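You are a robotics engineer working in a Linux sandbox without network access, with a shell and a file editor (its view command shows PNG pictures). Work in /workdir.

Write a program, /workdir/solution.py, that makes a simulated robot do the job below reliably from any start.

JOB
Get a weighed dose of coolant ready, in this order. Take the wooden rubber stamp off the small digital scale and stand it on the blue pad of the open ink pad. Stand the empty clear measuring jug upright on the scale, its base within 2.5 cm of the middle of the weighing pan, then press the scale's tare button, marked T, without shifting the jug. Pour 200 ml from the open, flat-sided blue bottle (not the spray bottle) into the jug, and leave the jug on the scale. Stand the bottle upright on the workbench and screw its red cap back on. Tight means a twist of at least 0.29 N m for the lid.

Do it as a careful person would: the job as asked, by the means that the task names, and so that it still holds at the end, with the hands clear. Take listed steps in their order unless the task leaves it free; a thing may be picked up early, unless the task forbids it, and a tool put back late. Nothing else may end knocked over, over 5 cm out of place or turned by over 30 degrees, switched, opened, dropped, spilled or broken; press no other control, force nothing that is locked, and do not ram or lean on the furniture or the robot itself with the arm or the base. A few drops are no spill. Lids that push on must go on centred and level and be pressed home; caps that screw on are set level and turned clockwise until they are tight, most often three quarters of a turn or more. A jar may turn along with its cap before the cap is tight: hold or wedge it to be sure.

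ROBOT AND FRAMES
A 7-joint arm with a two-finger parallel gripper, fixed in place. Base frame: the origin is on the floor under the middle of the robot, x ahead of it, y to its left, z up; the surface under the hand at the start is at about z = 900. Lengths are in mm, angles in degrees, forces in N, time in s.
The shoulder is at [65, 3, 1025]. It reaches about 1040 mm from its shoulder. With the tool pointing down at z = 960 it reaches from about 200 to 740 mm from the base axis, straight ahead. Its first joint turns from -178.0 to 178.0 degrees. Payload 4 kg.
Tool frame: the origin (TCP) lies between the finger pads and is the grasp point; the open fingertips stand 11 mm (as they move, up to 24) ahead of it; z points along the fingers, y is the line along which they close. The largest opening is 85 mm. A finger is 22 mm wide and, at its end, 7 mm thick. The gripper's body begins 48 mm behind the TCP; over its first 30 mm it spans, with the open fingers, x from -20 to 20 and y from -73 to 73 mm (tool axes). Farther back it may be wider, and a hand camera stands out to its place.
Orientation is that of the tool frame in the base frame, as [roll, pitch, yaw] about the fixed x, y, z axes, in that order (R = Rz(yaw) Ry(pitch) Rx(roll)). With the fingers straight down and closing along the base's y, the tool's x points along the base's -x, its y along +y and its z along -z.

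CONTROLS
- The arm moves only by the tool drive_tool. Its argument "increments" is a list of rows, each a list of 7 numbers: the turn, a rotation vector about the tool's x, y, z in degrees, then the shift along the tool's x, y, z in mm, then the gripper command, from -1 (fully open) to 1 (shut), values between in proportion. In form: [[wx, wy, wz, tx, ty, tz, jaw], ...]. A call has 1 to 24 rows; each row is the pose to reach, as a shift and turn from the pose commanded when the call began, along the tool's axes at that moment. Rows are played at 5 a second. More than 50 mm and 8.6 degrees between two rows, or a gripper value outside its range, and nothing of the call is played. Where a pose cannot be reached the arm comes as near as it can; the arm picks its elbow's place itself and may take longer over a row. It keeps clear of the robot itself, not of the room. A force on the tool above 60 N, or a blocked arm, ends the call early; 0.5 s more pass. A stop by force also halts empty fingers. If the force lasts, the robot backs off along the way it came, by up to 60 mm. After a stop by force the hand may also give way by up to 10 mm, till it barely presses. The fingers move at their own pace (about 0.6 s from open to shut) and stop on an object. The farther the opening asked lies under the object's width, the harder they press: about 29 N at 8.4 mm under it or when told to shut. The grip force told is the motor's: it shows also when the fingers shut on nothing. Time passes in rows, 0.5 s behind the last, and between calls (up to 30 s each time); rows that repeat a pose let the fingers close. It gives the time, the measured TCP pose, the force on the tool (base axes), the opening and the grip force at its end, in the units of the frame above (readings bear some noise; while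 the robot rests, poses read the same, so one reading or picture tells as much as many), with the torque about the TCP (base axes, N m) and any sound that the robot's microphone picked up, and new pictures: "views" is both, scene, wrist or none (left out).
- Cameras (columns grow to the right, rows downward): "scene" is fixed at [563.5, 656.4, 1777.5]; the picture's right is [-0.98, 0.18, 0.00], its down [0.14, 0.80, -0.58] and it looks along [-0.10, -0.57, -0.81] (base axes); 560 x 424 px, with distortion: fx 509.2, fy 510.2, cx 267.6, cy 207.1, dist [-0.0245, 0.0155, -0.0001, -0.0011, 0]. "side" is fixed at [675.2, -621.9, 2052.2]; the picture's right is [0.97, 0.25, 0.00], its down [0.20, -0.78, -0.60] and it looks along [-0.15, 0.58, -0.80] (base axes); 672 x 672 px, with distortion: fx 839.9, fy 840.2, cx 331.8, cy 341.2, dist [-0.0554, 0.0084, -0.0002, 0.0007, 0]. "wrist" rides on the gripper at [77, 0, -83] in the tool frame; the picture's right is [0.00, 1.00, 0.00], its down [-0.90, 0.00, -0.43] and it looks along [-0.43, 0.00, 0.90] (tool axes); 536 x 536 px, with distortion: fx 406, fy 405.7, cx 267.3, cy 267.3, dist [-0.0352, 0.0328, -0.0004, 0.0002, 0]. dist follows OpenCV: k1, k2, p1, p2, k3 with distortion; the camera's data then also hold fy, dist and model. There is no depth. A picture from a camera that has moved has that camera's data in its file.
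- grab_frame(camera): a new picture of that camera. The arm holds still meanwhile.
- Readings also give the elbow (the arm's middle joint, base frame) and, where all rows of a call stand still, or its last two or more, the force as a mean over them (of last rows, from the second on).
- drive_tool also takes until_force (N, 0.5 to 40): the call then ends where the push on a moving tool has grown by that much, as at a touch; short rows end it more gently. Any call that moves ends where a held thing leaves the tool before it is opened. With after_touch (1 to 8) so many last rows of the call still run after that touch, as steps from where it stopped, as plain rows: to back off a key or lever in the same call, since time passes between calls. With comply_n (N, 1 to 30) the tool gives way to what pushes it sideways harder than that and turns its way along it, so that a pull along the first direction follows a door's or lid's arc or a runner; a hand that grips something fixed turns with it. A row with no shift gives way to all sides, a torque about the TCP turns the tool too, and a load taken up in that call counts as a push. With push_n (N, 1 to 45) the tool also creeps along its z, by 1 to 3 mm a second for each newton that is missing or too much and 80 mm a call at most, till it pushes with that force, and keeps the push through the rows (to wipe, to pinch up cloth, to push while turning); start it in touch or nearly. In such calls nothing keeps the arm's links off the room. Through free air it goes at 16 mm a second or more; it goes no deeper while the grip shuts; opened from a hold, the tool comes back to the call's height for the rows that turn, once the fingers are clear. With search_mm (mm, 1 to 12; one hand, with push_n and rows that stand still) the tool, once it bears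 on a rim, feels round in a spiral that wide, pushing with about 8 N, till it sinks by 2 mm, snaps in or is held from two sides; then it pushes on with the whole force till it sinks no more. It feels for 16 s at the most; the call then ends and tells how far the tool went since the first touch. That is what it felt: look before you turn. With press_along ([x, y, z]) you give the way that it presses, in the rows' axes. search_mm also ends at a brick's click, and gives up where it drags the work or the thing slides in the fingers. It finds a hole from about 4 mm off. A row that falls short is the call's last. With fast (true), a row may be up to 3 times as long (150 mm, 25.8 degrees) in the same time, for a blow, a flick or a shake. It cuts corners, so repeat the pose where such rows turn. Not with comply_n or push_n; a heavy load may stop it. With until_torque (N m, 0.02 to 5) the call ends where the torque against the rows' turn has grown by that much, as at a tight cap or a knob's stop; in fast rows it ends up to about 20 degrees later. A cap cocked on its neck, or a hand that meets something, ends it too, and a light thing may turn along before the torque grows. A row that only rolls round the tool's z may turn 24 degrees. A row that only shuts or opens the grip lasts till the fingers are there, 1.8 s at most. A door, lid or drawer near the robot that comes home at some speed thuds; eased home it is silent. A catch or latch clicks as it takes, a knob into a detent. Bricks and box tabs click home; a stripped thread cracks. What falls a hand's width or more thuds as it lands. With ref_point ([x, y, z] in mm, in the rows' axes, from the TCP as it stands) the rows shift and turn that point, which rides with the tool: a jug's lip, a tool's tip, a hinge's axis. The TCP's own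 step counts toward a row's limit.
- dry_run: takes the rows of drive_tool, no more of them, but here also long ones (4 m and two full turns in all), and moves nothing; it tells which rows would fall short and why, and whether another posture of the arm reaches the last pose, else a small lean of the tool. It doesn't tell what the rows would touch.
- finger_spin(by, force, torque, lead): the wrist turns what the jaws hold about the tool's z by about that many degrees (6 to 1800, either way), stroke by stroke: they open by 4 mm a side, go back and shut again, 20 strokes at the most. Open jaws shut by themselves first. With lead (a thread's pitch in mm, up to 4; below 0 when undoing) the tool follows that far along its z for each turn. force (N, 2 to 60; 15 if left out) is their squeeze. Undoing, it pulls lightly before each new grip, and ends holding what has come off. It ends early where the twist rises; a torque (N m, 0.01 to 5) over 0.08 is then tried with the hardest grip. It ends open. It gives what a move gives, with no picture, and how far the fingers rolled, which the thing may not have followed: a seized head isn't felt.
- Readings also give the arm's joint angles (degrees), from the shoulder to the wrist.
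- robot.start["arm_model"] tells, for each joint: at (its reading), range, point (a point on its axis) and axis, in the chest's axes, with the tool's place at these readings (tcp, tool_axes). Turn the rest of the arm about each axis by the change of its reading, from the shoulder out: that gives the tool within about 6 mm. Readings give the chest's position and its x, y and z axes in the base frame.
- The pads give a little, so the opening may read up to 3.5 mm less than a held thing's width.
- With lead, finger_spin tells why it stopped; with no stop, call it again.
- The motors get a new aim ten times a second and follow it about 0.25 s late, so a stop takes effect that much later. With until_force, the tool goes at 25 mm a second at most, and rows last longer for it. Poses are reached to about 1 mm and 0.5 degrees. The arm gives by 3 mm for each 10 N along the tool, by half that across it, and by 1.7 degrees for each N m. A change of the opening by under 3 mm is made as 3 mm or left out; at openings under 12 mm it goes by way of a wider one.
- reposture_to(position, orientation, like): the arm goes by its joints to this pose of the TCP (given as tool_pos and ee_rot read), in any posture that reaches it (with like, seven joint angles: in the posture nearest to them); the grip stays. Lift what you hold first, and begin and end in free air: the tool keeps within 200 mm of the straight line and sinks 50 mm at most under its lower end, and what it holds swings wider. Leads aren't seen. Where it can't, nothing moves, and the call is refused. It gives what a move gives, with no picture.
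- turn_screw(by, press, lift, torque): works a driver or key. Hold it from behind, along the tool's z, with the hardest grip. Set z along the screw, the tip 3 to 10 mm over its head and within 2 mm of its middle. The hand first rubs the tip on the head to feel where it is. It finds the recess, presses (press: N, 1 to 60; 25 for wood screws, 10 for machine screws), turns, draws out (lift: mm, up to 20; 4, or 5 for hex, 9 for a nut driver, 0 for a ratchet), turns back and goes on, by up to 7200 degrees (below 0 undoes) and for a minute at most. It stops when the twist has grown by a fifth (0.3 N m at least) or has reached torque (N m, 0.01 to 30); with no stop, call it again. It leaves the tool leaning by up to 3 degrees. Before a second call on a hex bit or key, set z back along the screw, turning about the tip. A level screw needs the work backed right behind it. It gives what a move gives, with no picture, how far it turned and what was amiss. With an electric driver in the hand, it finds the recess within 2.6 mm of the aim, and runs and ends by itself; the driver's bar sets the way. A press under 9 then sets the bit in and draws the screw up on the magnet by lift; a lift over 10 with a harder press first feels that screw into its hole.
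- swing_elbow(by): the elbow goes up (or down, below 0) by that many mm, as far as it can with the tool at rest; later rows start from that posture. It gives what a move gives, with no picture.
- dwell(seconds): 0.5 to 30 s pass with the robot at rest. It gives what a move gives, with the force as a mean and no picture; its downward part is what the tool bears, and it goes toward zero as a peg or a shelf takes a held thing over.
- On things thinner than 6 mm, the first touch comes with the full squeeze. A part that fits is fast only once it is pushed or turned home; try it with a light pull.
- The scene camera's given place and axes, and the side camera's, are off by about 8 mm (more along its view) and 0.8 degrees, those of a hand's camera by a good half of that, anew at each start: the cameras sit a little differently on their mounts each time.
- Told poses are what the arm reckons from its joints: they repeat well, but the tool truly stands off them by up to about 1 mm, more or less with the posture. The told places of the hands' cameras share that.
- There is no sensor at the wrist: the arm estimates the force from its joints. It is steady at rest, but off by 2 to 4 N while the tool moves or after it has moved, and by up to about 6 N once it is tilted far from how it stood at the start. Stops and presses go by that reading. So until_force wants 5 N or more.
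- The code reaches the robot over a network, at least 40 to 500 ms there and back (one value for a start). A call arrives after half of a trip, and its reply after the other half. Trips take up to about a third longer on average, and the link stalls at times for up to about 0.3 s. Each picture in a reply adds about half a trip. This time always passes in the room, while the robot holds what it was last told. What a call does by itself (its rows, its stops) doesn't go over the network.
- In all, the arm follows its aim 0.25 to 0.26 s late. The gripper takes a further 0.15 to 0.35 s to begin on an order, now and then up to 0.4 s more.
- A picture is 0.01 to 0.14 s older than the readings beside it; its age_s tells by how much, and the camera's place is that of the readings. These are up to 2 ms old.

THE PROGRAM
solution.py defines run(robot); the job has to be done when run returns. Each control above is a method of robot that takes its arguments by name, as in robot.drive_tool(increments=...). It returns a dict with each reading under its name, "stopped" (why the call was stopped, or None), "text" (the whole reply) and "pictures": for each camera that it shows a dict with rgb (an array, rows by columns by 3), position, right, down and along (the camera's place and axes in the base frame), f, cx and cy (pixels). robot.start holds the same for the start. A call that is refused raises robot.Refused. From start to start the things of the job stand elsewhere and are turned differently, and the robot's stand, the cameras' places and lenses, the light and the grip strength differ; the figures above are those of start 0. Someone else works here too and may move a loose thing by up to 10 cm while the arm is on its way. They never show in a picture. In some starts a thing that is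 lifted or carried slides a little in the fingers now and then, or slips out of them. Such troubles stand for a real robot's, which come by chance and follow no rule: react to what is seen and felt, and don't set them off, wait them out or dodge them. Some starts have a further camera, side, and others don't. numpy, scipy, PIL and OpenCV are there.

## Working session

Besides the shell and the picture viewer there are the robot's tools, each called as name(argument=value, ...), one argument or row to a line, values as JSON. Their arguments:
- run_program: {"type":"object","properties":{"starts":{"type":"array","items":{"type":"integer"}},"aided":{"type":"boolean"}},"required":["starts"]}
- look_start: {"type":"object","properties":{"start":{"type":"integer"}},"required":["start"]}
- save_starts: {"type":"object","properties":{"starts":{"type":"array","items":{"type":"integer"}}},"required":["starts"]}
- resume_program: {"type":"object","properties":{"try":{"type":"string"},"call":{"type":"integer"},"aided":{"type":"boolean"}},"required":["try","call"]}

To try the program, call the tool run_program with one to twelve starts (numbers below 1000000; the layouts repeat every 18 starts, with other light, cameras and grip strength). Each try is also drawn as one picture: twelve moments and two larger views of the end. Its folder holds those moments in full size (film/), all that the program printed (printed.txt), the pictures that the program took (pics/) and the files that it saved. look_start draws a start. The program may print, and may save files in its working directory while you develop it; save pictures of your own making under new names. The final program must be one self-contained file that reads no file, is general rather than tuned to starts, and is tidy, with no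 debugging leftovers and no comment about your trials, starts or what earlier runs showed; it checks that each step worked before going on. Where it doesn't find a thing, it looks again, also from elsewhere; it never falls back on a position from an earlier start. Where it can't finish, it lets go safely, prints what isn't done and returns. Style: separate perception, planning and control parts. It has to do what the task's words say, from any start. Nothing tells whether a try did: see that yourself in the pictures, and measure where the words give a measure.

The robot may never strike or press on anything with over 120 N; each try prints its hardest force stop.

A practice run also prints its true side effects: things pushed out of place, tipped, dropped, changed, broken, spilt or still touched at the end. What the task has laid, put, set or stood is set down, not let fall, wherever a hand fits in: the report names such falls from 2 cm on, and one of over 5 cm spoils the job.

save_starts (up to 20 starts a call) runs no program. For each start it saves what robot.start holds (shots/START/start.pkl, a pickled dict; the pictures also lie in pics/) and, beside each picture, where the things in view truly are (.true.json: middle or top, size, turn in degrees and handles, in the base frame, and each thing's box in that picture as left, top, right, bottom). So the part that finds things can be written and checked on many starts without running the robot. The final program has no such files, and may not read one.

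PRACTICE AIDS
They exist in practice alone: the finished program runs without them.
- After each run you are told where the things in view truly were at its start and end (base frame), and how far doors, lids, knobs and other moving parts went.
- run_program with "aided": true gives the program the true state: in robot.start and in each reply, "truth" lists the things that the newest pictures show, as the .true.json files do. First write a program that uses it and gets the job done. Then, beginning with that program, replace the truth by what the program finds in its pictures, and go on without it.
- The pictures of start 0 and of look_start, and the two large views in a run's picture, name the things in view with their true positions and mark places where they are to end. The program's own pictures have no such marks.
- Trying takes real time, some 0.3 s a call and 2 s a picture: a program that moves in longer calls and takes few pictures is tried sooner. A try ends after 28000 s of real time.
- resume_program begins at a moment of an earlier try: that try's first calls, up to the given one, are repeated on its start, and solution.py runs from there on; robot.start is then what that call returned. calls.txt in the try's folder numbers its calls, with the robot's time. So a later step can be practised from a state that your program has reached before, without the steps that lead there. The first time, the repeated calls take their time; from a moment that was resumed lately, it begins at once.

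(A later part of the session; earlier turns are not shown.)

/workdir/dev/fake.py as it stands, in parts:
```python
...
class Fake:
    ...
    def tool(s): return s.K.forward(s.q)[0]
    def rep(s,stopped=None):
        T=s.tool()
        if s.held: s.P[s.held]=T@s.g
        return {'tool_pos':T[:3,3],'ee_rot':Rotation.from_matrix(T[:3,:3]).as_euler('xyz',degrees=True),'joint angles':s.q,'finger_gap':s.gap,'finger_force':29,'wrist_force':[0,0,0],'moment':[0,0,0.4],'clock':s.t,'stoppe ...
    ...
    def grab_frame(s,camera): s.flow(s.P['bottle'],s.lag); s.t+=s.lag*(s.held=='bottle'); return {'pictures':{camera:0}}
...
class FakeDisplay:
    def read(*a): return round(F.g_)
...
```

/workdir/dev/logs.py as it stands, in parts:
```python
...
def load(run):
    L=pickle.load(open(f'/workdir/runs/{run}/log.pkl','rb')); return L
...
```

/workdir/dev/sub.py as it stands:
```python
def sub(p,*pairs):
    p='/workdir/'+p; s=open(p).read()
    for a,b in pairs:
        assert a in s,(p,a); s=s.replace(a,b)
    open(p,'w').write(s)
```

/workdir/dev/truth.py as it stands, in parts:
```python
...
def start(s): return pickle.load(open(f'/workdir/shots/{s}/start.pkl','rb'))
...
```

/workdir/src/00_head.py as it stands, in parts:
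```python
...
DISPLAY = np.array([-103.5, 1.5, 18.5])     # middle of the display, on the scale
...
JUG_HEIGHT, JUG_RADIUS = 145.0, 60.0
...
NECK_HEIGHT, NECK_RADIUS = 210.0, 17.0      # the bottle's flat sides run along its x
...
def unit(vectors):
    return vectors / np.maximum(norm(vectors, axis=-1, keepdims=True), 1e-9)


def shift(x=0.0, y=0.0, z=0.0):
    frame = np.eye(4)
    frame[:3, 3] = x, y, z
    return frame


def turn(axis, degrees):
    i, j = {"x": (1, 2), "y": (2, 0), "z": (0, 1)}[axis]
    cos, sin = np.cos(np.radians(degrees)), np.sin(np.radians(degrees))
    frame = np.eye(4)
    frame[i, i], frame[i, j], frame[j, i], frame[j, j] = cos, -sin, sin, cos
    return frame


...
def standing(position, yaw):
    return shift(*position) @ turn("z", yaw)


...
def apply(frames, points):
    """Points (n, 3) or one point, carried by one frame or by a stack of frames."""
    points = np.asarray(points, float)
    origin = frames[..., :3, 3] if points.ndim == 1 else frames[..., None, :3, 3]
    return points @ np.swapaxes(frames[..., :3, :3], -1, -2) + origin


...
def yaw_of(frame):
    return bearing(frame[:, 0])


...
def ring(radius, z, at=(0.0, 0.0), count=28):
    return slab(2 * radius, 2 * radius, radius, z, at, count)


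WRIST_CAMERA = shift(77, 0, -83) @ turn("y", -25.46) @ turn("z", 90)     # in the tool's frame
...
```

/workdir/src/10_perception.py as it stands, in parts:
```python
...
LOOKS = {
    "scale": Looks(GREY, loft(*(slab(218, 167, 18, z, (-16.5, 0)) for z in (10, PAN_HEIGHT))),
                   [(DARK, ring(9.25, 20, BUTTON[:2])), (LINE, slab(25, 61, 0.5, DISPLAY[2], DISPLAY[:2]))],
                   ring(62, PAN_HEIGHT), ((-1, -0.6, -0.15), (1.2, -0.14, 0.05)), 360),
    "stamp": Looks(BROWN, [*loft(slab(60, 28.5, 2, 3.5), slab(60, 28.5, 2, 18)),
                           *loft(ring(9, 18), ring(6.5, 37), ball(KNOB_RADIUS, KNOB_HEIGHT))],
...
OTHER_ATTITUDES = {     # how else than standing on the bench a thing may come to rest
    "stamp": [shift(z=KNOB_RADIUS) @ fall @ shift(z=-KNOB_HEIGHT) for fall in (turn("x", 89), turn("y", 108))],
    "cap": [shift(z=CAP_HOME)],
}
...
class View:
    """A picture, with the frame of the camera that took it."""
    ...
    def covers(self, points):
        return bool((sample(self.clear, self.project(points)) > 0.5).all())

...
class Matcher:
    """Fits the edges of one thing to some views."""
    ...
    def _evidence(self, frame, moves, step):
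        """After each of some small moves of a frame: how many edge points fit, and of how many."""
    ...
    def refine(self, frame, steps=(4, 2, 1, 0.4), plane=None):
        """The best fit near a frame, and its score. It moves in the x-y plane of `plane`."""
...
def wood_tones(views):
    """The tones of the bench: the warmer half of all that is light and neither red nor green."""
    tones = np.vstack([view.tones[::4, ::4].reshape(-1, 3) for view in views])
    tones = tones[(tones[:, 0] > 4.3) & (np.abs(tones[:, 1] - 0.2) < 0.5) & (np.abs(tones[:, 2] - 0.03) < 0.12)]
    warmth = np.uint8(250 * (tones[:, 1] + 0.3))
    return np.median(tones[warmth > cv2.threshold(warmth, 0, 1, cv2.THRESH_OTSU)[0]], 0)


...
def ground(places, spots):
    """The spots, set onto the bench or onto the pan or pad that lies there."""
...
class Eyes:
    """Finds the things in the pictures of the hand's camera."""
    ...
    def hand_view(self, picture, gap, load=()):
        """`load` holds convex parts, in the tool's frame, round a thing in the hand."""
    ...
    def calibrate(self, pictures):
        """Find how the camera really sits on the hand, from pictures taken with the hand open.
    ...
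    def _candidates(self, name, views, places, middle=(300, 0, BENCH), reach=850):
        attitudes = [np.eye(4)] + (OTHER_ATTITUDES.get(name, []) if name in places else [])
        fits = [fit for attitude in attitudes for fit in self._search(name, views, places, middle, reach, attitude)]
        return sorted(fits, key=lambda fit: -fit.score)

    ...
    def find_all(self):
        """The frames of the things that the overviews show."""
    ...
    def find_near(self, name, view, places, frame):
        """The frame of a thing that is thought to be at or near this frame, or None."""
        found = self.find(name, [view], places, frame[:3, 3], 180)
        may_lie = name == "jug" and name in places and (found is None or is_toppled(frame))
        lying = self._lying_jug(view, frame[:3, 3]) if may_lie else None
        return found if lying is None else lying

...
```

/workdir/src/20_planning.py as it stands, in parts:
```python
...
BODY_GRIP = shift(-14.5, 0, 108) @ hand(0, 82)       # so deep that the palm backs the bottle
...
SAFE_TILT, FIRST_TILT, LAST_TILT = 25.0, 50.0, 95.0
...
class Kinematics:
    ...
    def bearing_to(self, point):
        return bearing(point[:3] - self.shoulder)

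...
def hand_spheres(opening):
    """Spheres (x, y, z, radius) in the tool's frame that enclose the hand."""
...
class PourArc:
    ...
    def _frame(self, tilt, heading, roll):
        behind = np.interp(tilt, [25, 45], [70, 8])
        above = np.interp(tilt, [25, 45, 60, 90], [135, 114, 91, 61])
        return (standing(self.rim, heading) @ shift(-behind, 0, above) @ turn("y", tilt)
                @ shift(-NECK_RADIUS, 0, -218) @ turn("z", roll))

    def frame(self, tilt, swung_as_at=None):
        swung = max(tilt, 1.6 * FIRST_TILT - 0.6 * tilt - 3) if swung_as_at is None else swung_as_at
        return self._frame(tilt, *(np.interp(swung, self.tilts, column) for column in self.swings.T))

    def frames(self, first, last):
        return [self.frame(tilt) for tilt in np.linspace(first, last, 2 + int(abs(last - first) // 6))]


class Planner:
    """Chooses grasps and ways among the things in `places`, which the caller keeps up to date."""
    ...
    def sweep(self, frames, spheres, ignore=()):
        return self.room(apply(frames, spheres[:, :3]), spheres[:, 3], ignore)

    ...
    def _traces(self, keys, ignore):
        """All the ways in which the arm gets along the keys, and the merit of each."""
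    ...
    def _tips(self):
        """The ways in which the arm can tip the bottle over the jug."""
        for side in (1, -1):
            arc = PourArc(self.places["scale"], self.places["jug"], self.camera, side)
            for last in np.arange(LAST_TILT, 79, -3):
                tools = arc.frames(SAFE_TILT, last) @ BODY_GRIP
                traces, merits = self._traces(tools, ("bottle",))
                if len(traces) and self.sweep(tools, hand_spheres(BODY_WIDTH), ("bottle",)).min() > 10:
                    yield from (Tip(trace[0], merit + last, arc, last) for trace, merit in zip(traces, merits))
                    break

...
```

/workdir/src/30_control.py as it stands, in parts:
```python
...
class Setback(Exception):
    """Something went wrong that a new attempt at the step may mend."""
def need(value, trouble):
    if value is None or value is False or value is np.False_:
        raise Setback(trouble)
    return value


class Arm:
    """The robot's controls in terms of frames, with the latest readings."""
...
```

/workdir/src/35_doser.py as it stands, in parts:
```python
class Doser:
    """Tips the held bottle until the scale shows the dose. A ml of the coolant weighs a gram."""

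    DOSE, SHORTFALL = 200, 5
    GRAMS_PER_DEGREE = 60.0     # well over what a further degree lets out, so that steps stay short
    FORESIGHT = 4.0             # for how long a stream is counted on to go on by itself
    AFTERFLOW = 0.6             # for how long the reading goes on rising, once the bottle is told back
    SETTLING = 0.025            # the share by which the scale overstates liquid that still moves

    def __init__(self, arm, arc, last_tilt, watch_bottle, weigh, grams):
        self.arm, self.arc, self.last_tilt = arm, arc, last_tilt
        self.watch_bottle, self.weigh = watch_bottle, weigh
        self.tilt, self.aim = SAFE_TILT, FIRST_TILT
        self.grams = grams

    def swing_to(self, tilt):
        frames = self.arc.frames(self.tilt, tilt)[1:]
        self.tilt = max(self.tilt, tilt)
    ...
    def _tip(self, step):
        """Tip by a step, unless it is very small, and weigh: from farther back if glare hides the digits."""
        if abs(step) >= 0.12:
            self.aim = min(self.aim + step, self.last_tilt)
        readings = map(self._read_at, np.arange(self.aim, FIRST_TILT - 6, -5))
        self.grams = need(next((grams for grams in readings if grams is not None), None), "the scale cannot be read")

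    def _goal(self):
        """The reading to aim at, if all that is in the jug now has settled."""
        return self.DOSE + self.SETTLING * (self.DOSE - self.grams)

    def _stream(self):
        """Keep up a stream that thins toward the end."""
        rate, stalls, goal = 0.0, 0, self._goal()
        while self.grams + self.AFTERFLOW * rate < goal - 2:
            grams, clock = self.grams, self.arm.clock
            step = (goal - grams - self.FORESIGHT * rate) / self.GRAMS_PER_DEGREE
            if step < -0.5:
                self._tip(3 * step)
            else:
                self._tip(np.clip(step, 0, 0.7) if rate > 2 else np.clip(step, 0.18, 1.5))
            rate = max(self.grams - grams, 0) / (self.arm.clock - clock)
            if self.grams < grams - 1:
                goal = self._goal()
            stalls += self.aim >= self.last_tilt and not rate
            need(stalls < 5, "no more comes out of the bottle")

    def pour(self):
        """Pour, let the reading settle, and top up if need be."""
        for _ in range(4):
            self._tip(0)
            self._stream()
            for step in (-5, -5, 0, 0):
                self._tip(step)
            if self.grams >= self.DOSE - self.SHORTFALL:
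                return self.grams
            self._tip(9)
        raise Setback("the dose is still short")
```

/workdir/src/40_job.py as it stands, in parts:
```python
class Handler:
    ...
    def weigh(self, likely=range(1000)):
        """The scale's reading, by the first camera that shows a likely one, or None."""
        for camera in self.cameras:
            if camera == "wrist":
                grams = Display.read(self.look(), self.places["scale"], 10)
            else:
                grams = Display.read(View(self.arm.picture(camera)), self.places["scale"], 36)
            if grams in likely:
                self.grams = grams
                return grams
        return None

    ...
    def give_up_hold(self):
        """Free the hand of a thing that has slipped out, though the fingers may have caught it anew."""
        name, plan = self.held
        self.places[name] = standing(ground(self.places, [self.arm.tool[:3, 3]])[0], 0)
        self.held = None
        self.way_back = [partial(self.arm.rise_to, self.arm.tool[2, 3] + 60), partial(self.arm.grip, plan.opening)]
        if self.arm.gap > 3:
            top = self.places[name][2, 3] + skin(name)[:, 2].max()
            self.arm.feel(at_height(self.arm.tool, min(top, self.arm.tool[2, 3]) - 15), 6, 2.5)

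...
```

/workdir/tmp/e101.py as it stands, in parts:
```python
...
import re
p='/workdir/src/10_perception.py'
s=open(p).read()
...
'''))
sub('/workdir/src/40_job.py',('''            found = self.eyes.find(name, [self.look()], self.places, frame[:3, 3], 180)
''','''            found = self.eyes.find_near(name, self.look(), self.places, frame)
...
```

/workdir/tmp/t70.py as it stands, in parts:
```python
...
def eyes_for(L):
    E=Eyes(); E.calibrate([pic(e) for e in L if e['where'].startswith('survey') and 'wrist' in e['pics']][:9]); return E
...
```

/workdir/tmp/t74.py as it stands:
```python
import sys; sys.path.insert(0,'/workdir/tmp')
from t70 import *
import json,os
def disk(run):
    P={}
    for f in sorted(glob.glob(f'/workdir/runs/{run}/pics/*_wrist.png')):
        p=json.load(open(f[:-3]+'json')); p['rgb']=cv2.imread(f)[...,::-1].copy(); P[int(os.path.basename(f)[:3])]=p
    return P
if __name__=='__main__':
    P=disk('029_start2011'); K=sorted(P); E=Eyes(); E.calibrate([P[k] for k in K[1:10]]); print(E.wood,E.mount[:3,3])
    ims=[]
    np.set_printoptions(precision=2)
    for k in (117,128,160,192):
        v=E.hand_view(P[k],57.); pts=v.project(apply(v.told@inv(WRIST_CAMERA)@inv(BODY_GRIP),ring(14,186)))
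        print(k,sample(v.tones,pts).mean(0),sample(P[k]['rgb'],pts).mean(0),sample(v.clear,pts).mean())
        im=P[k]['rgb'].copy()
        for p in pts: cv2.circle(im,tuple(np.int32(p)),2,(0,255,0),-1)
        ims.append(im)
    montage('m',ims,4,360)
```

View /workdir/tmp/m.png

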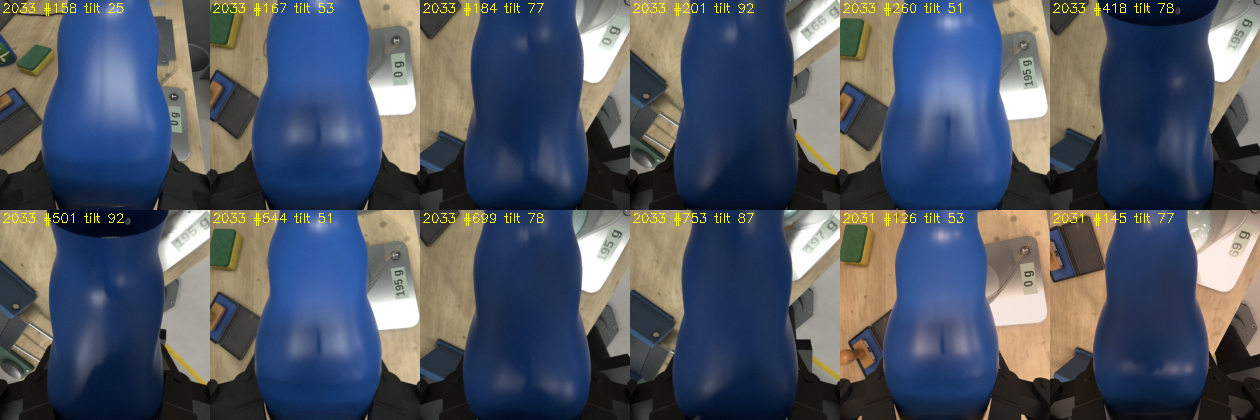

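```bash
cd /workdir && grep -h -o "squeeze [0-9.]* onset [0-9.]*([0-9]*)" runs/0{28,30,31,33,37}*/printed.txt | sed 's/squeeze //; s/ onset /:/' | sort -n | tr '\n' ' '; echo; cat > tmp/t106.py <<'EOF'
import sys; sys.path.insert(0,'/workdir/dev')
import fake; from fake import *
def mk(ab,be,co):
    class A(PourArc):
        def __init__(self, scale, jug, camera, side):
            self.rim = apply(jug, (0, 0, JUG_HEIGHT)) - 8 * scale[:3, 0]
            digits = apply(scale, DISPLAY + [0, 5, 0])
            self.tilts = np.arange(FIRST_TILT, 101, 5.0)
            angles, swings = np.array([yaw_of(scale) - 110 * side, 15.0 * side]), []
            for tilt in self.tilts:
                corner = np.array([0.53 * side, np.interp(tilt, *co)])
                def miss(candidate):
                    seen = apply(inv(self._frame(tilt, *candidate) @ BODY_GRIP @ camera), digits)
                    return seen[:2] / seen[2] - corner
                angles = least_squares(miss, angles).x
                swings.append(angles)
            self.swings = np.array(swings)
        def _frame(self, tilt, heading, roll):
            return (standing(self.rim, heading) @ shift(-np.interp(tilt,*be), 0, np.interp(tilt,*ab)) @ turn("y", tilt) @ shift(-NECK_RADIUS, 0, -218) @ turn("z", roll))
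    return A
AB=([25,45,60,90],[135,114,91,61]); BE=([25,45],[70,8]); CO=([50,70,95],[-.18,-.38,-.52])
V={'now':mk(AB,BE,CO),'low':mk(([25,45,60,80,90,100],[135,114,91,71,48,42]),BE,CO),'lower':mk(([25,45,60,82,92,100],[135,114,91,69,36,28]),BE,CO)}
if __name__=='__main__':
  for n in range(18):
    F=Fake(n); P=F.P; P['stamp']=P['pad']@shift(z=14); P['jug']=P['scale']@shift(z=18); pl=Planner(F.K,P); out=[]
    for k,A in V.items():
        r=[]
        for side in (1,-1):
            arc=A(P['scale'],P['jug'],WRIST_CAMERA,side); got=0
            for last in range(100,78,-1):
                tools=arc.frames(25,last)@BODY_GRIP; tr,m=pl._traces(tools,('bottle',))
                if len(tr) and pl.sweep(tools,hand_spheres(57),('bottle',)).min()>10: got=last; break
            r.append(got)
            if k=='now' and side==1: info=(arc.swings[[4,6,8,9],0]-yaw_of(P['scale'])).round(),arc.swings[[4,6,8,9],1].round(),tr[m.argmax(),-1].round() if got else ''
        out.append(f'{k} {r}')
    print(n,*out,'rel',round(F.K.bearing_to(P['scale'][:3,3])-yaw_of(P['scale'])),*(info if max(r)<100 or n==0 else ''))
EOF
python tmp/t106.py
```

```text
20.6:74.0(72) 22.0:72.5(72) 24.4:72.5(73) 25.5:72.5(72) 26.4:72.5(71) 27.1:72.5(72) 28.9:72.5(72) 29.8:72.5(71) 29.9:71.0(72) 29.9:74.0(73) 30.0:71.0(71) 30.8:66.0(65) 31.2:71.0(71) 31.9:66.0(65) 32.9:72.5(72) 33.9:77.0(71) 35.7:72.5(69) 36.0:71.0(70) 39.4:71.0(72) 39.8:72.5(72) 40.1:71.0(72) 40.4:72.5(72) 40.8:71.0(71) 41.6:72.5(69) 42.0:71.0(71) 43.8:71.0(71) 44.5:72.5(72) 
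0 now [100, 100] low [100, 100] lower [100, 100] rel -10 [-83. -68. -51. -40.] [13. 14. 17. 21.] [101. -50.  74.  77.  10. 113. -32.]
1 now [100, 100] low [100, 100] lower [100, 100] rel -3
2 now [98, 100] low [100, 100] lower [100, 100] rel -24
3 now [0, 97] low [0, 99] lower [0, 100] rel 27
4 now [91, 0] low [93, 0] lower [94, 0] rel -45 [-83. -68. -51. -40.] [13. 14. 17. 21.] [-14.  32.  -7.  46. -14. 112.   2.]
5 now [88, 0] low [90, 0] lower [90, 0] rel -60 [-83. -68. -51. -40.] [13. 14. 17. 21.] [-70.  32.   3.  45. -17. 113.  15.]
6 now [90, 0] low [91, 0] lower [92, 0] rel -52 [-83. -68. -51. -40.] [13. 14. 17. 21.] [-20.  33.  -3.  44. -15. 114.   8.]
7 now [0, 97] low [0, 100] lower [0, 100] rel 17
8 now [90, 0] low [91, 0] lower [92, 0] rel -52 [-83. -68. -51. -40.] [13. 14. 17. 21.] [-20.  33.  -3.  44. -15. 114.   8.]
9 now [98, 100] low [100, 100] lower [100, 100] rel -12
10 now [99, 99] low [100, 100] lower [100, 100] rel -4
11 now [91, 0] low [93, 0] lower [94, 0] rel -45 [-83. -68. -51. -40.] [13. 14. 17. 21.] [-14.  32.  -7.  46. -14. 112.   2.]
12 now [96, 0] low [98, 0] lower [100, 0] rel -37
13 now [0, 97] low [0, 100] lower [0, 100] rel 23
14 now [90, 0] low [91, 0] lower [93, 0] rel -57 [-83. -68. -51. -40.] [13. 14. 17. 21.] [-61.  28.  19.  54. -22. 114.  23.]
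15 now [92, 0] low [93, 0] lower [94, 0] rel -49 [-83. -68. -51. -40.] [13. 14. 17. 21.] [-13.  29.   8.  51. -20. 115.  14.]
16 now [98, 100] low [100, 100] lower [100, 100] rel -24
17 now [92, 0] low [93, 0] lower [94, 0] rel -49 [-83. -68. -51. -40.] [13. 14. 17. 21.] [-13.  29.   8.  51. -20. 115.  14.]
```

```bash
cd /workdir && grep -n "swung_as_at" src/*.py; cat > tmp/t107.py <<'EOF'
import sys; sys.path.insert(0,'/workdir/tmp')
from t74 import *
for run,rng_ in (('038_start2033',[range(85,135),range(780,900)]),('038_start2032',[range(30,100)])):
    P=disk(run); K=sorted(P); E=Eyes(); E.calibrate([P[k] for k in K[1:10]]); A=E.find_all(); S=A['scale']; out=[]
    print(run,'survey jug',A['jug'][:2,3],round(yaw_of(A['jug'])))
    for k in K:
        if not any(k in r for r in rng_): continue
        v=E.hand_view(P[k],60.)
        for nm,c,reach in (('pan',S[:3,3],30),('old',A['jug'][:3,3],120)):
            if not v.covers(c[None]+[0,0,70]) or (nm=='old' and '2033' in run): continue
            C=E._candidates('jug',[v],{'scale':S},c,reach)
            if C and C[0].score>.33: out.append(f"{k}{nm}:{(C[0].frame[:2,3]-c[:2]).round()}y{yaw_of(C[0].frame):.0f}s{C[0].score:.2f}")
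    print(*out)
EOF
python tmp/t107.py
```

```text
src/20_planning.py:222:    def frame(self, tilt, swung_as_at=None):
src/20_planning.py:223:        swung = max(tilt, 1.6 * FIRST_TILT - 0.6 * tilt - 3) if swung_as_at is None else swung_as_at
038_start2033 survey jug [530.9 239.5] 45
105pan:[-1.  5.]y66s0.44 111pan:[ 5. -1.]y40s0.69 114pan:[ 4. -2.]y135s0.61 123pan:[ 3. -1.]y135s0.60 127pan:[ 2. -0.]y5s0.61 129pan:[ 3. -0.]y-114s0.59 789pan:[ 15. -16.]y46s0.50 801pan:[ 32. -29.]y6s0.39 814pan:[ 27. -33.]y6s0.35 816pan:[ 10. -10.]y40s0.85 818pan:[ 27. -32.]y6s0.35 822pan:[ 10. -11.]y41s0.74 824pan:[ 26. -33.]y11s0.34 834pan:[ 10. -10.]y41s0.47 857pan:[ 17. -17.]y48s0.51 859pan:[ 10. -10.]y41s0.81 861pan:[ 10. -11.]y40s0.78
038_start2032 survey jug [ 708.5 -259. ] -45
54old:[ 0. -2.]y-44s0.55 61old:[ 50. -83.]y-46s0.55 65old:[ 47. -85.]y92s0.53 75pan:[-7. -6.]y26s0.42 81pan:[-1.  1.]y173s0.59 88pan:[0. 1.]y174s0.62 97pan:[0. 1.]y174s0.62
```

View /workdir/runs/038_start2032/film.png

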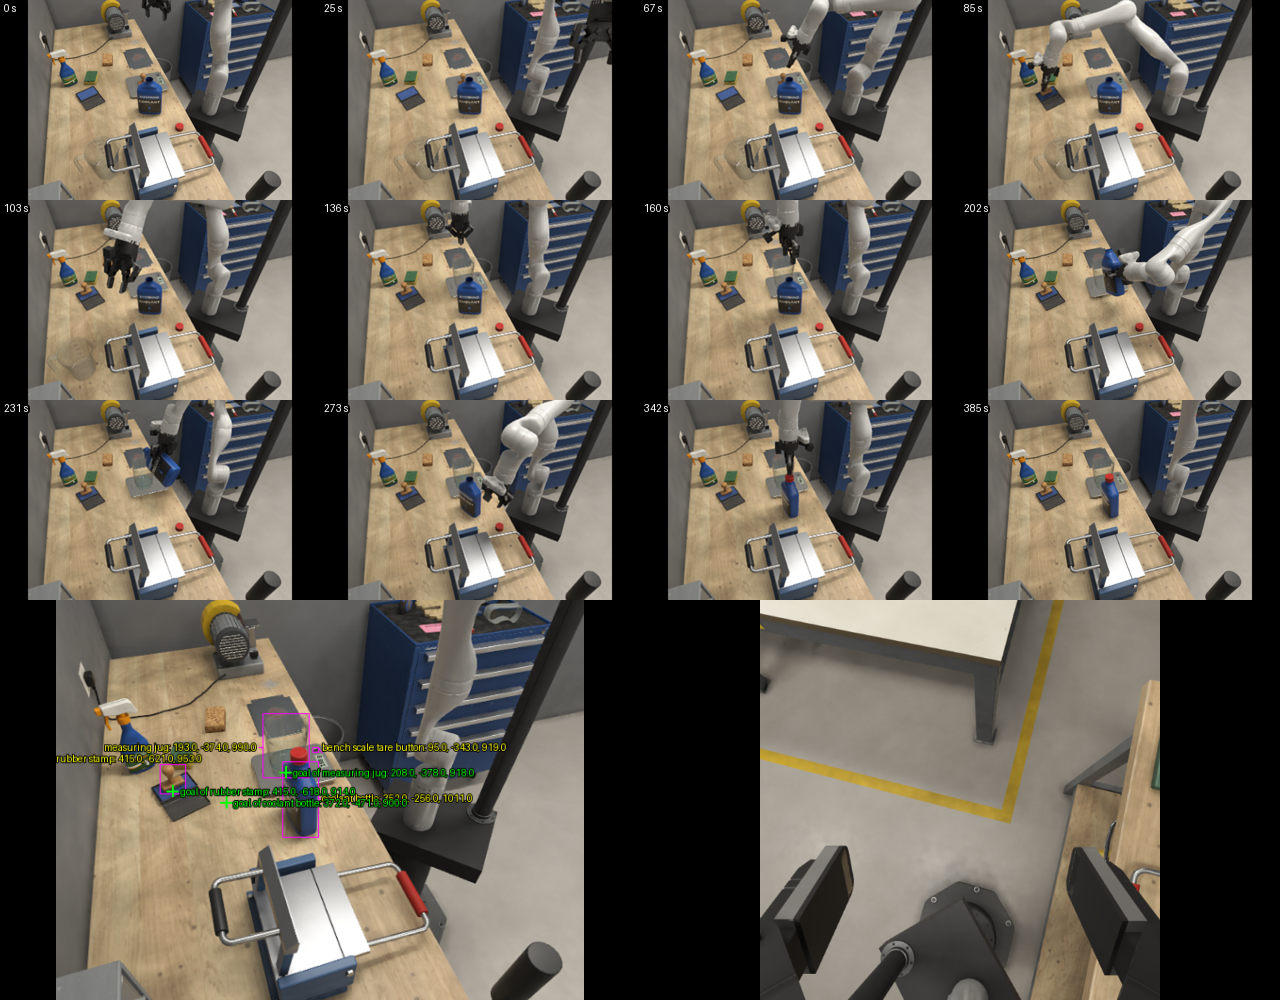

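```bash
cd /workdir && cat > tmp/t108.py <<'EOF'
import sys; sys.path.insert(0,'/workdir/tmp')
from t74 import *
run='038_start2033'
P=disk(run); K=sorted(P); E=Eyes(); E.calibrate([P[k] for k in K[1:10]]); A=E.find_all(); S=A['scale']; out=[]
J=standing(S[:3,3]+[6,-5,18],40)
for k in K:
    if not (129<k<160 or 219<k<252 or 505<k<536 or 769<k<790): continue
    v=E.hand_view(P[k],85.)
    if not v.covers(S[None,:3,3]+[0,0,140]): continue
    f,s=Matcher(LOOKS['jug'],[v]).refine(J)
    if s>.33: out.append(f"{k}:{(f-S)[:2,3].round()}s{s:.2f}")
print(*out); out=[]
for cam in ('scene','side'):
  F=sorted(glob.glob(f'/workdir/runs/{run}/pics/*_{cam}.png')); last=None
  for f in F[1:]:
    p=json.load(open(f[:-3]+'json')); p['rgb']=cv2.imread(f)[...,::-1].copy(); v=View(p); v.tones-=wood_tones([v])
    if last is None: sc,_=Matcher(LOOKS['scale'],[v]).refine(S,(12,6,3,1.5,.5))
    j,s=Matcher(LOOKS['jug'],[v]).refine(sc@inv(S)@J); d=(j-sc)[:2,3]
    if last is None or norm(d-last)>2.5: out.append(f"{cam}{os.path.basename(f)[:3]}(prev {prev if last is not None else ''}):{d.round()}s{s:.2f}"); last=d
    prev=os.path.basename(f)[:3]
print(*out[:20])
EOF
python tmp/t108.py; cat > tmp/t109.py <<'EOF'
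import sys; sys.path.insert(0,'/workdir/tmp')
from t74 import *
def prof(v,f):
    M=Matcher(LOOKS['jug'],[v]); f,s=M.refine(f)
    t,c=np.hstack([M._evidence(f@turn('z',a),np.eye(4)[None],3) for a in range(0,360,6)]); m=t-.15*c
    return s,m[[0,1,-1]].max()-m[5:-4].max(),m[[0,1,-1]].max()-np.median(m)
R=[]
P=disk('038_start2032'); K=sorted(P); E=Eyes(); E.calibrate([P[k] for k in K[1:10]])
print(np.round(prof(E.hand_view(P[65],85.),standing((756,-344,900),-45)),2),[np.round(prof(E.hand_view(P[k],g),standing((208,-377,918),174)),1) for k,g in ((81,42),(88,0),(97,85))])
for run in sorted(glob.glob('/workdir/runs/03[07]_*')):
    L=load(run.split('/')[-1]); E=eyes_for(L); out=[]
    for e in L:
        if 'wrist' in e['pics'] and e['where'].startswith(('move_jug','tare')) and 'measuring jug' in e['T'] and not 3<e['rep']['finger_gap']<15:
            t=e['T']['measuring jug']; f=standing((*t['centre'][:2],t['foot_top_z'][0]),t['yaw'])@shift(-14)
            s,a,b=prof(E.hand_view(pic(e),e['rep']['finger_gap']),f); out.append(f"{e['where'][0]}{a:.0f}/{b:.0f}")
    print(run[-8:],*out)
EOF
python tmp/t109.py
```

```text
140:[ 4. -1.]s0.50 235:[12. -7.]s0.54 521:[ 14. -10.]s0.48 789:[ 14. -14.]s0.50
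scene160(prev ):[ 4. -4.]s0.52 scene253(prev 164):[ 8. -9.]s0.56 scene537(prev 257):[ 11. -13.]s0.55 side159(prev ):[ 2. -1.]s0.61 side252(prev 163):[ 7. -7.]s0.60 side536(prev 256):[  9. -11.]s0.58
[ 0.5 10.8 25.5] [array([ 0.6, 28.6, 42.1]), array([ 0.6, 26.7, 35.4]), array([ 0.6, 27.2, 35.1])]
tart2011 m20/28 m10/22 m21/32 t4/7 t-0/0 t4/7
_start62 m33/49 m35/48 m38/58 t7/13 t-3/1 t2/12
_start63 m26/43 m23/31 m38/56 t-2/6 t-0/1 t-4/5
_start64 m30/44 m24/38 m28/44 t1/5 t-0/0 t-2/6
_start65 m31/50 m30/39 m43/56 t-11/6 t-4/1 t-12/7
_start66 m22/39 m22/30 m36/47 t-2/6 t-0/0 t-1/4
tart2011 m18/28 m11/23 m18/31 t2/7 t-3/0 t2/6
tart2025 m21/41 m21/33 m44/57 t-2/4 t-0/0 t-3/5
tart2026 m39/51 m21/36 m36/52 t-1/7 t-1/1 t-4/5
_start81 m36/51 m25/33 m33/48 t-1/7 t-0/0 t-3/6
_start82 m33/45 m22/32 m30/46 t1/7 t-0/1 t-1/6
_start85 m11/29 m12/28 m29/46 t-1/7 t-0/1 t1/6
```

```bash
cd /workdir && cat > tmp/t110.py <<'EOF'
import sys; sys.path.insert(0,'/workdir/tmp')
from t106 import *
from scipy.spatial import ConvexHull
H=[ConvexHull(p).equations for p in LOOKS['bottle'].body]
def dist(pts): return np.min([(pts@h[:,:3].T+h[:,3]).max(1) for h in H])
rim=np.vstack([ring(60,145,count=120)]+[apply(turn('z',a),[(-73,0,145),(97,10,137),(97,-10,137)]) for a in (-50,-25,0,25,50)])
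S=shift(0,0,900); J=shift(0,0,918)
W={'now':V['now'],
 'a':mk(([25,50,70,90],[135,112,88,61]),([25,50,68],[80,32,8]),CO),
 'b':mk(([25,50,70,90],[135,115,91,61]),([25,50,68],[85,35,10]),CO)}
for k,A in W.items():
    arc=A(S,J,WRIST_CAMERA,1); print(k,'heading',arc.swings[:,0].round(),'roll',arc.swings[:,1].round())
    for sag,out in ((0,0),(13,8)):
        g=shift(-10,0,108); m=shift(out)@g@turn('y',-sag)@inv(g)
        for nm,pts in (('rim',rim[:120]),('any',rim)):
            print('  ',sag,out,nm,[round(dist(apply(inv(arc.frame(t)@m)@J,pts))) for t in range(25,96,5)])
EOF
python tmp/t110.py
```

```text
now heading [-105.  -99.  -93.  -88.  -83.  -76.  -68.  -59.  -51.  -40.   -4.] roll [17. 16. 15. 14. 13. 14. 14. 16. 17. 21. 34.]
   0 0 rim [24, 18, 12, 6, 1, 5, 9, 11, 13, 11, 11, 17, 19, 17, 25]
   0 0 any [24, 18, 12, 6, 1, 5, 9, 11, 13, 11, 11, 14, 14, 17, 21]
   13 8 rim [13, 7, 1, -5, -10, -4, 1, 6, 11, 13, 16, 14, 11, 16, 23]
   13 8 any [13, 7, 1, -5, -10, -5, 1, 6, 11, 13, 16, 14, 11, 16, 15]
a heading [-92. -90. -88. -87. -84. -76. -68. -59. -51. -40.  -4.] roll [17. 16. 15. 14. 14. 14. 15. 16. 17. 21. 34.]
   0 0 rim [33, 28, 24, 23, 22, 21, 20, 18, 16, 14, 14, 19, 19, 17, 25]
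   0 0 any [33, 28, 24, 23, 22, 21, 20, 18, 16, 14, 14, 16, 15, 17, 21]
   13 8 rim [23, 23, 23, 22, 21, 20, 20, 20, 19, 18, 19, 15, 12, 16, 23]
   13 8 any [23, 23, 23, 22, 21, 20, 20, 20, 19, 18, 19, 15, 12, 16, 15]
b heading [-91. -89. -87. -86. -83. -75. -66. -58. -49. -38.  -4.] roll [17. 16. 15. 15. 14. 14. 15. 16. 18. 21. 34.]
   0 0 rim [33, 29, 28, 26, 24, 22, 20, 18, 17, 14, 17, 22, 19, 19, 27]
   0 0 any [33, 29, 28, 26, 24, 22, 20, 18, 17, 14, 17, 17, 17, 19, 20]
   13 8 rim [28, 28, 27, 26, 25, 24, 24, 23, 21, 19, 19, 15, 14, 18, 23]
   13 8 any [28, 28, 27, 26, 25, 24, 24, 23, 21, 19, 19, 15, 14, 16, 17]
```

```bash
cd /workdir && cat > tmp/e111.py <<'EOF'
import sys; sys.path.insert(0,'/workdir/dev')
from sub import sub
sub('src/20_planning.py',('''        behind = np.interp(tilt, [25, 45], [70, 8])
        above = np.interp(tilt, [25, 45, 60, 90], [135, 114, 91, 61])
''','''        """The lip is so far behind the jug's middle and above its rim that the body clears the rim."""
        behind = np.interp(tilt, [25, 50, 68], [85, 35, 10])
        above = np.interp(tilt, [25, 50, 70, 90], [135, 116, 94, 61])
'''),('''    def frame(self, tilt, swung_as_at=None):
        swung = max(tilt, 1.6 * FIRST_TILT - 0.6 * tilt - 3) if swung_as_at is None else swung_as_at
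        return self._frame(tilt, *(np.interp(swung, self.tilts, column) for column in self.swings.T))
''','''    def frame(self, tilt):
        return self._frame(tilt, *(np.interp(tilt, self.tilts, column) for column in self.swings.T))
'''),('yaw_of(scale) - 110 * side','yaw_of(scale) - 90 * side'),('np.arange(LAST_TILT, 79, -3)','np.arange(LAST_TILT, 82, -1)'))
sub('src/10_perception.py',('''        attitudes = [np.eye(4)] + (OTHER_ATTITUDES.get(name, []) if name in places else [])
''','''        attitudes = [turn("z", yaw_of(places[name])), *OTHER_ATTITUDES.get(name, [])] if name in places else [np.eye(4)]
'''))
sub('src/40_job.py',('''        self.places[name] = standing(ground(self.places, [self.arm.tool[:3, 3]])[0], 0)
''','''        below = ground(self.places, [self.arm.tool[:3, 3]])[0]
        self.places[name] = standing(below, yaw_of(self.arm.tool @ inv(plan.grip)))
'''))
s=open('/workdir/src/35_doser.py').read()
s=s[:s.index('    def _stream(self):')]+'''    def _stream(self):
        """Keep up a stream that thins toward the end."""
        rate, goal, least_step = 0.0, self._goal(), 0.45
        while self.grams + self.AFTERFLOW * rate < goal - 2 and self.stalls < self.MOST_STALLS:
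            grams, clock = self.grams, self.arm.clock
            step = (goal - grams - self.FORESIGHT * rate) / self.GRAMS_PER_DEGREE
            if step < -0.5:
                self._tip(3 * step)
            else:
                self._tip(np.clip(step, 0, 0.7) if rate > 2 else np.clip(step, least_step, 1.5))
            rate = max(self.grams - grams, 0) / (self.arm.clock - clock)
            if rate:
                least_step = 0.18
            elif self.grams < grams - 1:
                goal = self._goal()
            self.stalls += self.aim >= self.last_tilt and not rate

    def _is_short(self):
        return self.grams < self.DOSE - self.SHORTFALL

    def pour(self):
        """Pour, let the reading settle, and top up if need be."""
        for resume in (0, 9, 9, 9):
            self._tip(resume)
            if self._is_short():
                self._stream()
                for step in (-5, -5, 0, 0):
                    self._tip(step)
            if not self._is_short():
                return self.grams
            need(self.stalls < self.MOST_STALLS, "no more comes out of the bottle")
        raise Setback("the dose is still short")


'''
s=s.replace('''that still moves
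''','''that still moves
    MOST_STALLS = 5             # readings without a gain, with the bottle tipped as far as the arm can
''').replace('''        self.grams = grams

    def swing_to''','''        self.grams, self.stalls = grams, 0

    def swing_to''')
open('/workdir/src/35_doser.py','w').write(s)
EOF
python tmp/e111.py && dev/build.sh && python dev/lint.py && cat > tmp/t112.py <<'EOF'
import sys; sys.path.insert(0,'/workdir/dev')
import fake; from fake import *
rng=np.random.default_rng(0)
for g0 in (0,120,170,188,194):
    R=[]
    for k in range(10):
        F=fake.F=Fake(0); P=F.P; P['jug']=P['scale']@shift(z=18); del P['stamp']; pl=Planner(F.K,P); tip=max(pl._tips(),key=lambda t:t.merit) if not(k or g0) else tip
        F.q=tip.posture; F.held='bottle'; F.g=inv(BODY_GRIP); F.gap=57; F.g_=g0; F.onset=rng.uniform(64,76); F.lag=rng.uniform(.2,1.2); F.start=F.rep()
        arm=Arm(F,F.K); arm.jaw=1.
        def weigh(l): F.grab_frame('wrist'); return round(F.g_)
        D=Doser(arm,tip.arc,95,lambda:0,weigh,g0); D.swing_to(50); D.pour(); R.append((round(F.g_),round(F.t)))
    print(g0,sorted(r[0] for r in R),'time',np.mean(R,0)[1])
EOF
python tmp/t112.py; dev/fakeall.sh; python - <<'EOF'
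import sys; sys.path.insert(0,'/workdir/tmp')
from t74 import *
P=disk('038_start2032'); K=sorted(P); E=Eyes(); E.calibrate([P[k] for k in K[1:10]]); A=E.find_all()
for k in (61,65):
    f=E.find_near('jug',E.hand_view(P[k],85.),A,A['jug']); print(k,f[:3,3],round(yaw_of(f)))
EOF
```

```text
1965 solution.py
[]
0 [202, 202, 203, 203, 204, 204, 204, 205, 206, 206] time 65.1
120 [200, 200, 200, 201, 201, 201, 202, 202, 202, 202] time 66.2
170 [198, 199, 199, 199, 199, 199, 200, 200, 201, 202] time 104.3
188 [197, 197, 197, 197, 198, 199, 199, 200, 200, 200] time 121.4
194 [198, 199, 199, 199, 200, 200, 201, 202, 204, 204] time 138.9
== 0 time 352 worst (19, 'arm', 0, 247) ['restand bottle', (14, 95)] {'bottle': 110, 'cap': 292} 0 cpu 1
== 1 time 355 worst (24, 'arm', 13, 26) ['restand bottle', (14, 95)] {'bottle': 110, 'cap': 373} 0 cpu 1
== 2 time 327 worst (19, 'arm', 1, 22) [(14, 95)] {'bottle': 110, 'cap': 300} 0 cpu 2
== 3 time 368 worst (-14, 'arm', 0, 0) ['restand bottle', (-14, 95)] {'bottle': 260, 'cap': 313} 0 cpu 6
== 4 time 359 worst (30, 'arm', 17, 24) ['restand bottle', (14, 91)] {'bottle': 243, 'cap': 308} 0 cpu 1
== 5 time 361 worst (18, 'arm', 10, 35) [(14, 85)] {'bottle': 226, 'cap': 300} 0 cpu 3
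== 6 time 364 worst (21, 'arm', 6, 23) ['restand bottle', (14, 89)] {'bottle': 223, 'cap': 297} 0 cpu 2
== 7 time 363 worst (24, 'arm', 16, 266) ['restand bottle', (-14, 95)] {'bottle': 234, 'cap': 296} 0 cpu 5
== 8 time 362 worst (21, 'arm', 6, 24) ['restand bottle', (14, 89)] {'bottle': 224, 'cap': 514} 0 cpu 3
Setback: there is no room to take the bottle.
== 9 time 391 worst (-25, 'arm', 0, 0) ['restand bottle', 'restand bottle', (-14, 95)] {'bottle': 331, 'cap': 264} 0 cpu 28
== 10 time 366 worst (20, 'arm', 29, 122) ['restand bottle', (14, 95)] {'bottle': 126, 'cap': 330} 0 cpu 6
== 11 time 360 worst (30, 'arm', 0, 29) ['restand bottle', (14, 91)] {'bottle': 207, 'cap': 298} 0 cpu 3
== 12 time 366 worst (29, 'arm', 2, 38) ['restand bottle', (14, 94)] {'bottle': 183, 'cap': 290} 0 cpu 4
Setback: there is no room to take the bottle.
== 13 time 379 worst (27, 'arm', 5, 147) ['restand bottle', (-14, 95)] {'bottle': 346, 'cap': 313} 0 cpu 12
== 14 time 375 worst (19, 'arm', 24, 270) ['restand bottle', (14, 89)] {'bottle': 186, 'cap': 303} 0 cpu 5
== 15 time 360 worst (29, 'hand', 29, 278) ['restand bottle', (14, 91)] {'bottle': 204, 'cap': 352} 0 cpu 5
== 16 time 349 worst (18, 'arm', 27, 42) ['restand bottle', (14, 95)] {'bottle': 110, 'cap': 294} 0 cpu 2
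== 17 time 378 worst (29, 'hand', 29, 294) ['restand bottle', (14, 91)] {'bottle': 209, 'cap': 299} 0 cpu 4
61 [ 758. -342.  900.] -46
65 [ 755.4 -344.4  900. ] -45
```

```bash
cd /workdir && cp -r src tmp/src_1715 && cat > tmp/t113.py <<'EOF'
import sys; sys.path.insert(0,'/workdir/dev')
import fake; from fake import *
class A(PourArc):
    def frame(self,tilt):
        s=min(tilt,self.apex-self.k*(tilt-self.apex))
        return self._frame(tilt, *(np.interp(s, self.tilts, column) for column in self.swings.T))
    def frames(self, first, last): return [self.frame(t) for t in np.linspace(first, last, 2 + int(abs(last - first) // 2))]
for n,far in ((4,0),(5,0),(6,0),(14,0),(17,0),(5,40),(5,80),(6,80)):
    F=Fake(n); P=F.P; P['scale']=shift(*far*unit((P['scale'][:3,3]-F.K.shoulder)*[1,1,0]))@P['scale']; P['stamp']=P['pad']@shift(z=14); P['jug']=P['scale']@shift(z=18); pl=Planner(F.K,P); out=[]
    arc=A(P['scale'],P['jug'],WRIST_CAMERA,1)
    for k,ext in ((0,0),(0,10),(1,10),(2,10),(1,6),(2,6)):
        arc.k=k; got=None
        for arc.apex in range(95,68,-1):
            last=min(95,arc.apex+ext); tools=arc.frames(25,last)@BODY_GRIP; tr,m=pl._traces(tools,('bottle',))
            if len(tr): got=(arc.apex,last); break
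        out.append(f'k{k}+{ext}:{got}')
    print(n,far,*out)
EOF
python tmp/t113.py; python - <<'EOF'
import pickle,glob
s=pickle.load(open(sorted(glob.glob('/workdir/shots/*/start.pkl'))[0],'rb')); m=s['arm_model']; print([j['range'] for j in (m['joints'] if 'joints' in m else [])] or m)
EOF
```

```text
4 0 k0+0:(91, 91) k0+10:(84, 94) k1+10:(89, 95) k2+10:(91, 95) k1+6:(89, 95) k2+6:(91, 95)
5 0 k0+0:(88, 88) k0+10:(82, 92) k1+10:(85, 95) k2+10:(88, 95) k1+6:(87, 93) k2+6:(88, 94)
6 0 k0+0:(89, 89) k0+10:(82, 92) k1+10:(86, 95) k2+10:(89, 95) k1+6:(87, 93) k2+6:(89, 95)
14 0 k0+0:(89, 89) k0+10:(82, 92) k1+10:(85, 95) k2+10:(88, 95) k1+6:(86, 92) k2+6:(88, 94)
17 0 k0+0:(91, 91) k0+10:(84, 94) k1+10:(89, 95) k2+10:(91, 95) k1+6:(89, 95) k2+6:(91, 95)
5 40 k0+0:(86, 86) k0+10:(79, 89) k1+10:(82, 92) k2+10:(85, 95) k1+6:(84, 90) k2+6:(86, 92)
5 80 k0+0:(84, 84) k0+10:(77, 87) k1+10:(80, 90) k2+10:(81, 91) k1+6:(81, 87) k2+6:(83, 89)
6 80 k0+0:(85, 85) k0+10:(78, 88) k1+10:(81, 91) k2+10:(82, 92) k1+6:(83, 89) k2+6:(84, 90)
{'at': [121.04, -19.5, 79.86, 65.44, 21.58, 116.33, 148.14], 'range': [[-175.0, 175.0], [-126.0, 126.0], [-175.0, 175.0], [2.0, 145.0], [-175.0, 175.0], [-117.0, 117.0], [-175.0, 175.0]], 'point': [[60.0, 0.0, -128.4], [64.6, 2.8, 0.0], [106.3, -54.1, 198.3], [138.5, -109.8, 398.7], [293.0, -6.9, 493.6], [373.5, 43.3, 540.8], [373.8, 43.5, 373.3]], 'axis': [[0.0, 0.0, 1.0], [-0.8568, -0.5156, 0.0], [-0.1721, 0.286, -0.9427], [-0.6293, 0.7043, 0.3286], [-0.7608, -0.4721, -0.4453], [-0.5269, 0.8499, -0.0007], [-0.002, -0.0004, 1.0]], 'slides': [False, False, False, False, False, False, False], 'tcp': [374.1, 43.5, 231.3], 'tool_axes': [[-1.0, 0.0011, -0.002], [0.0011, 1.0, 0.0004], [0.002, 0.0004, -1.0]]}
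```

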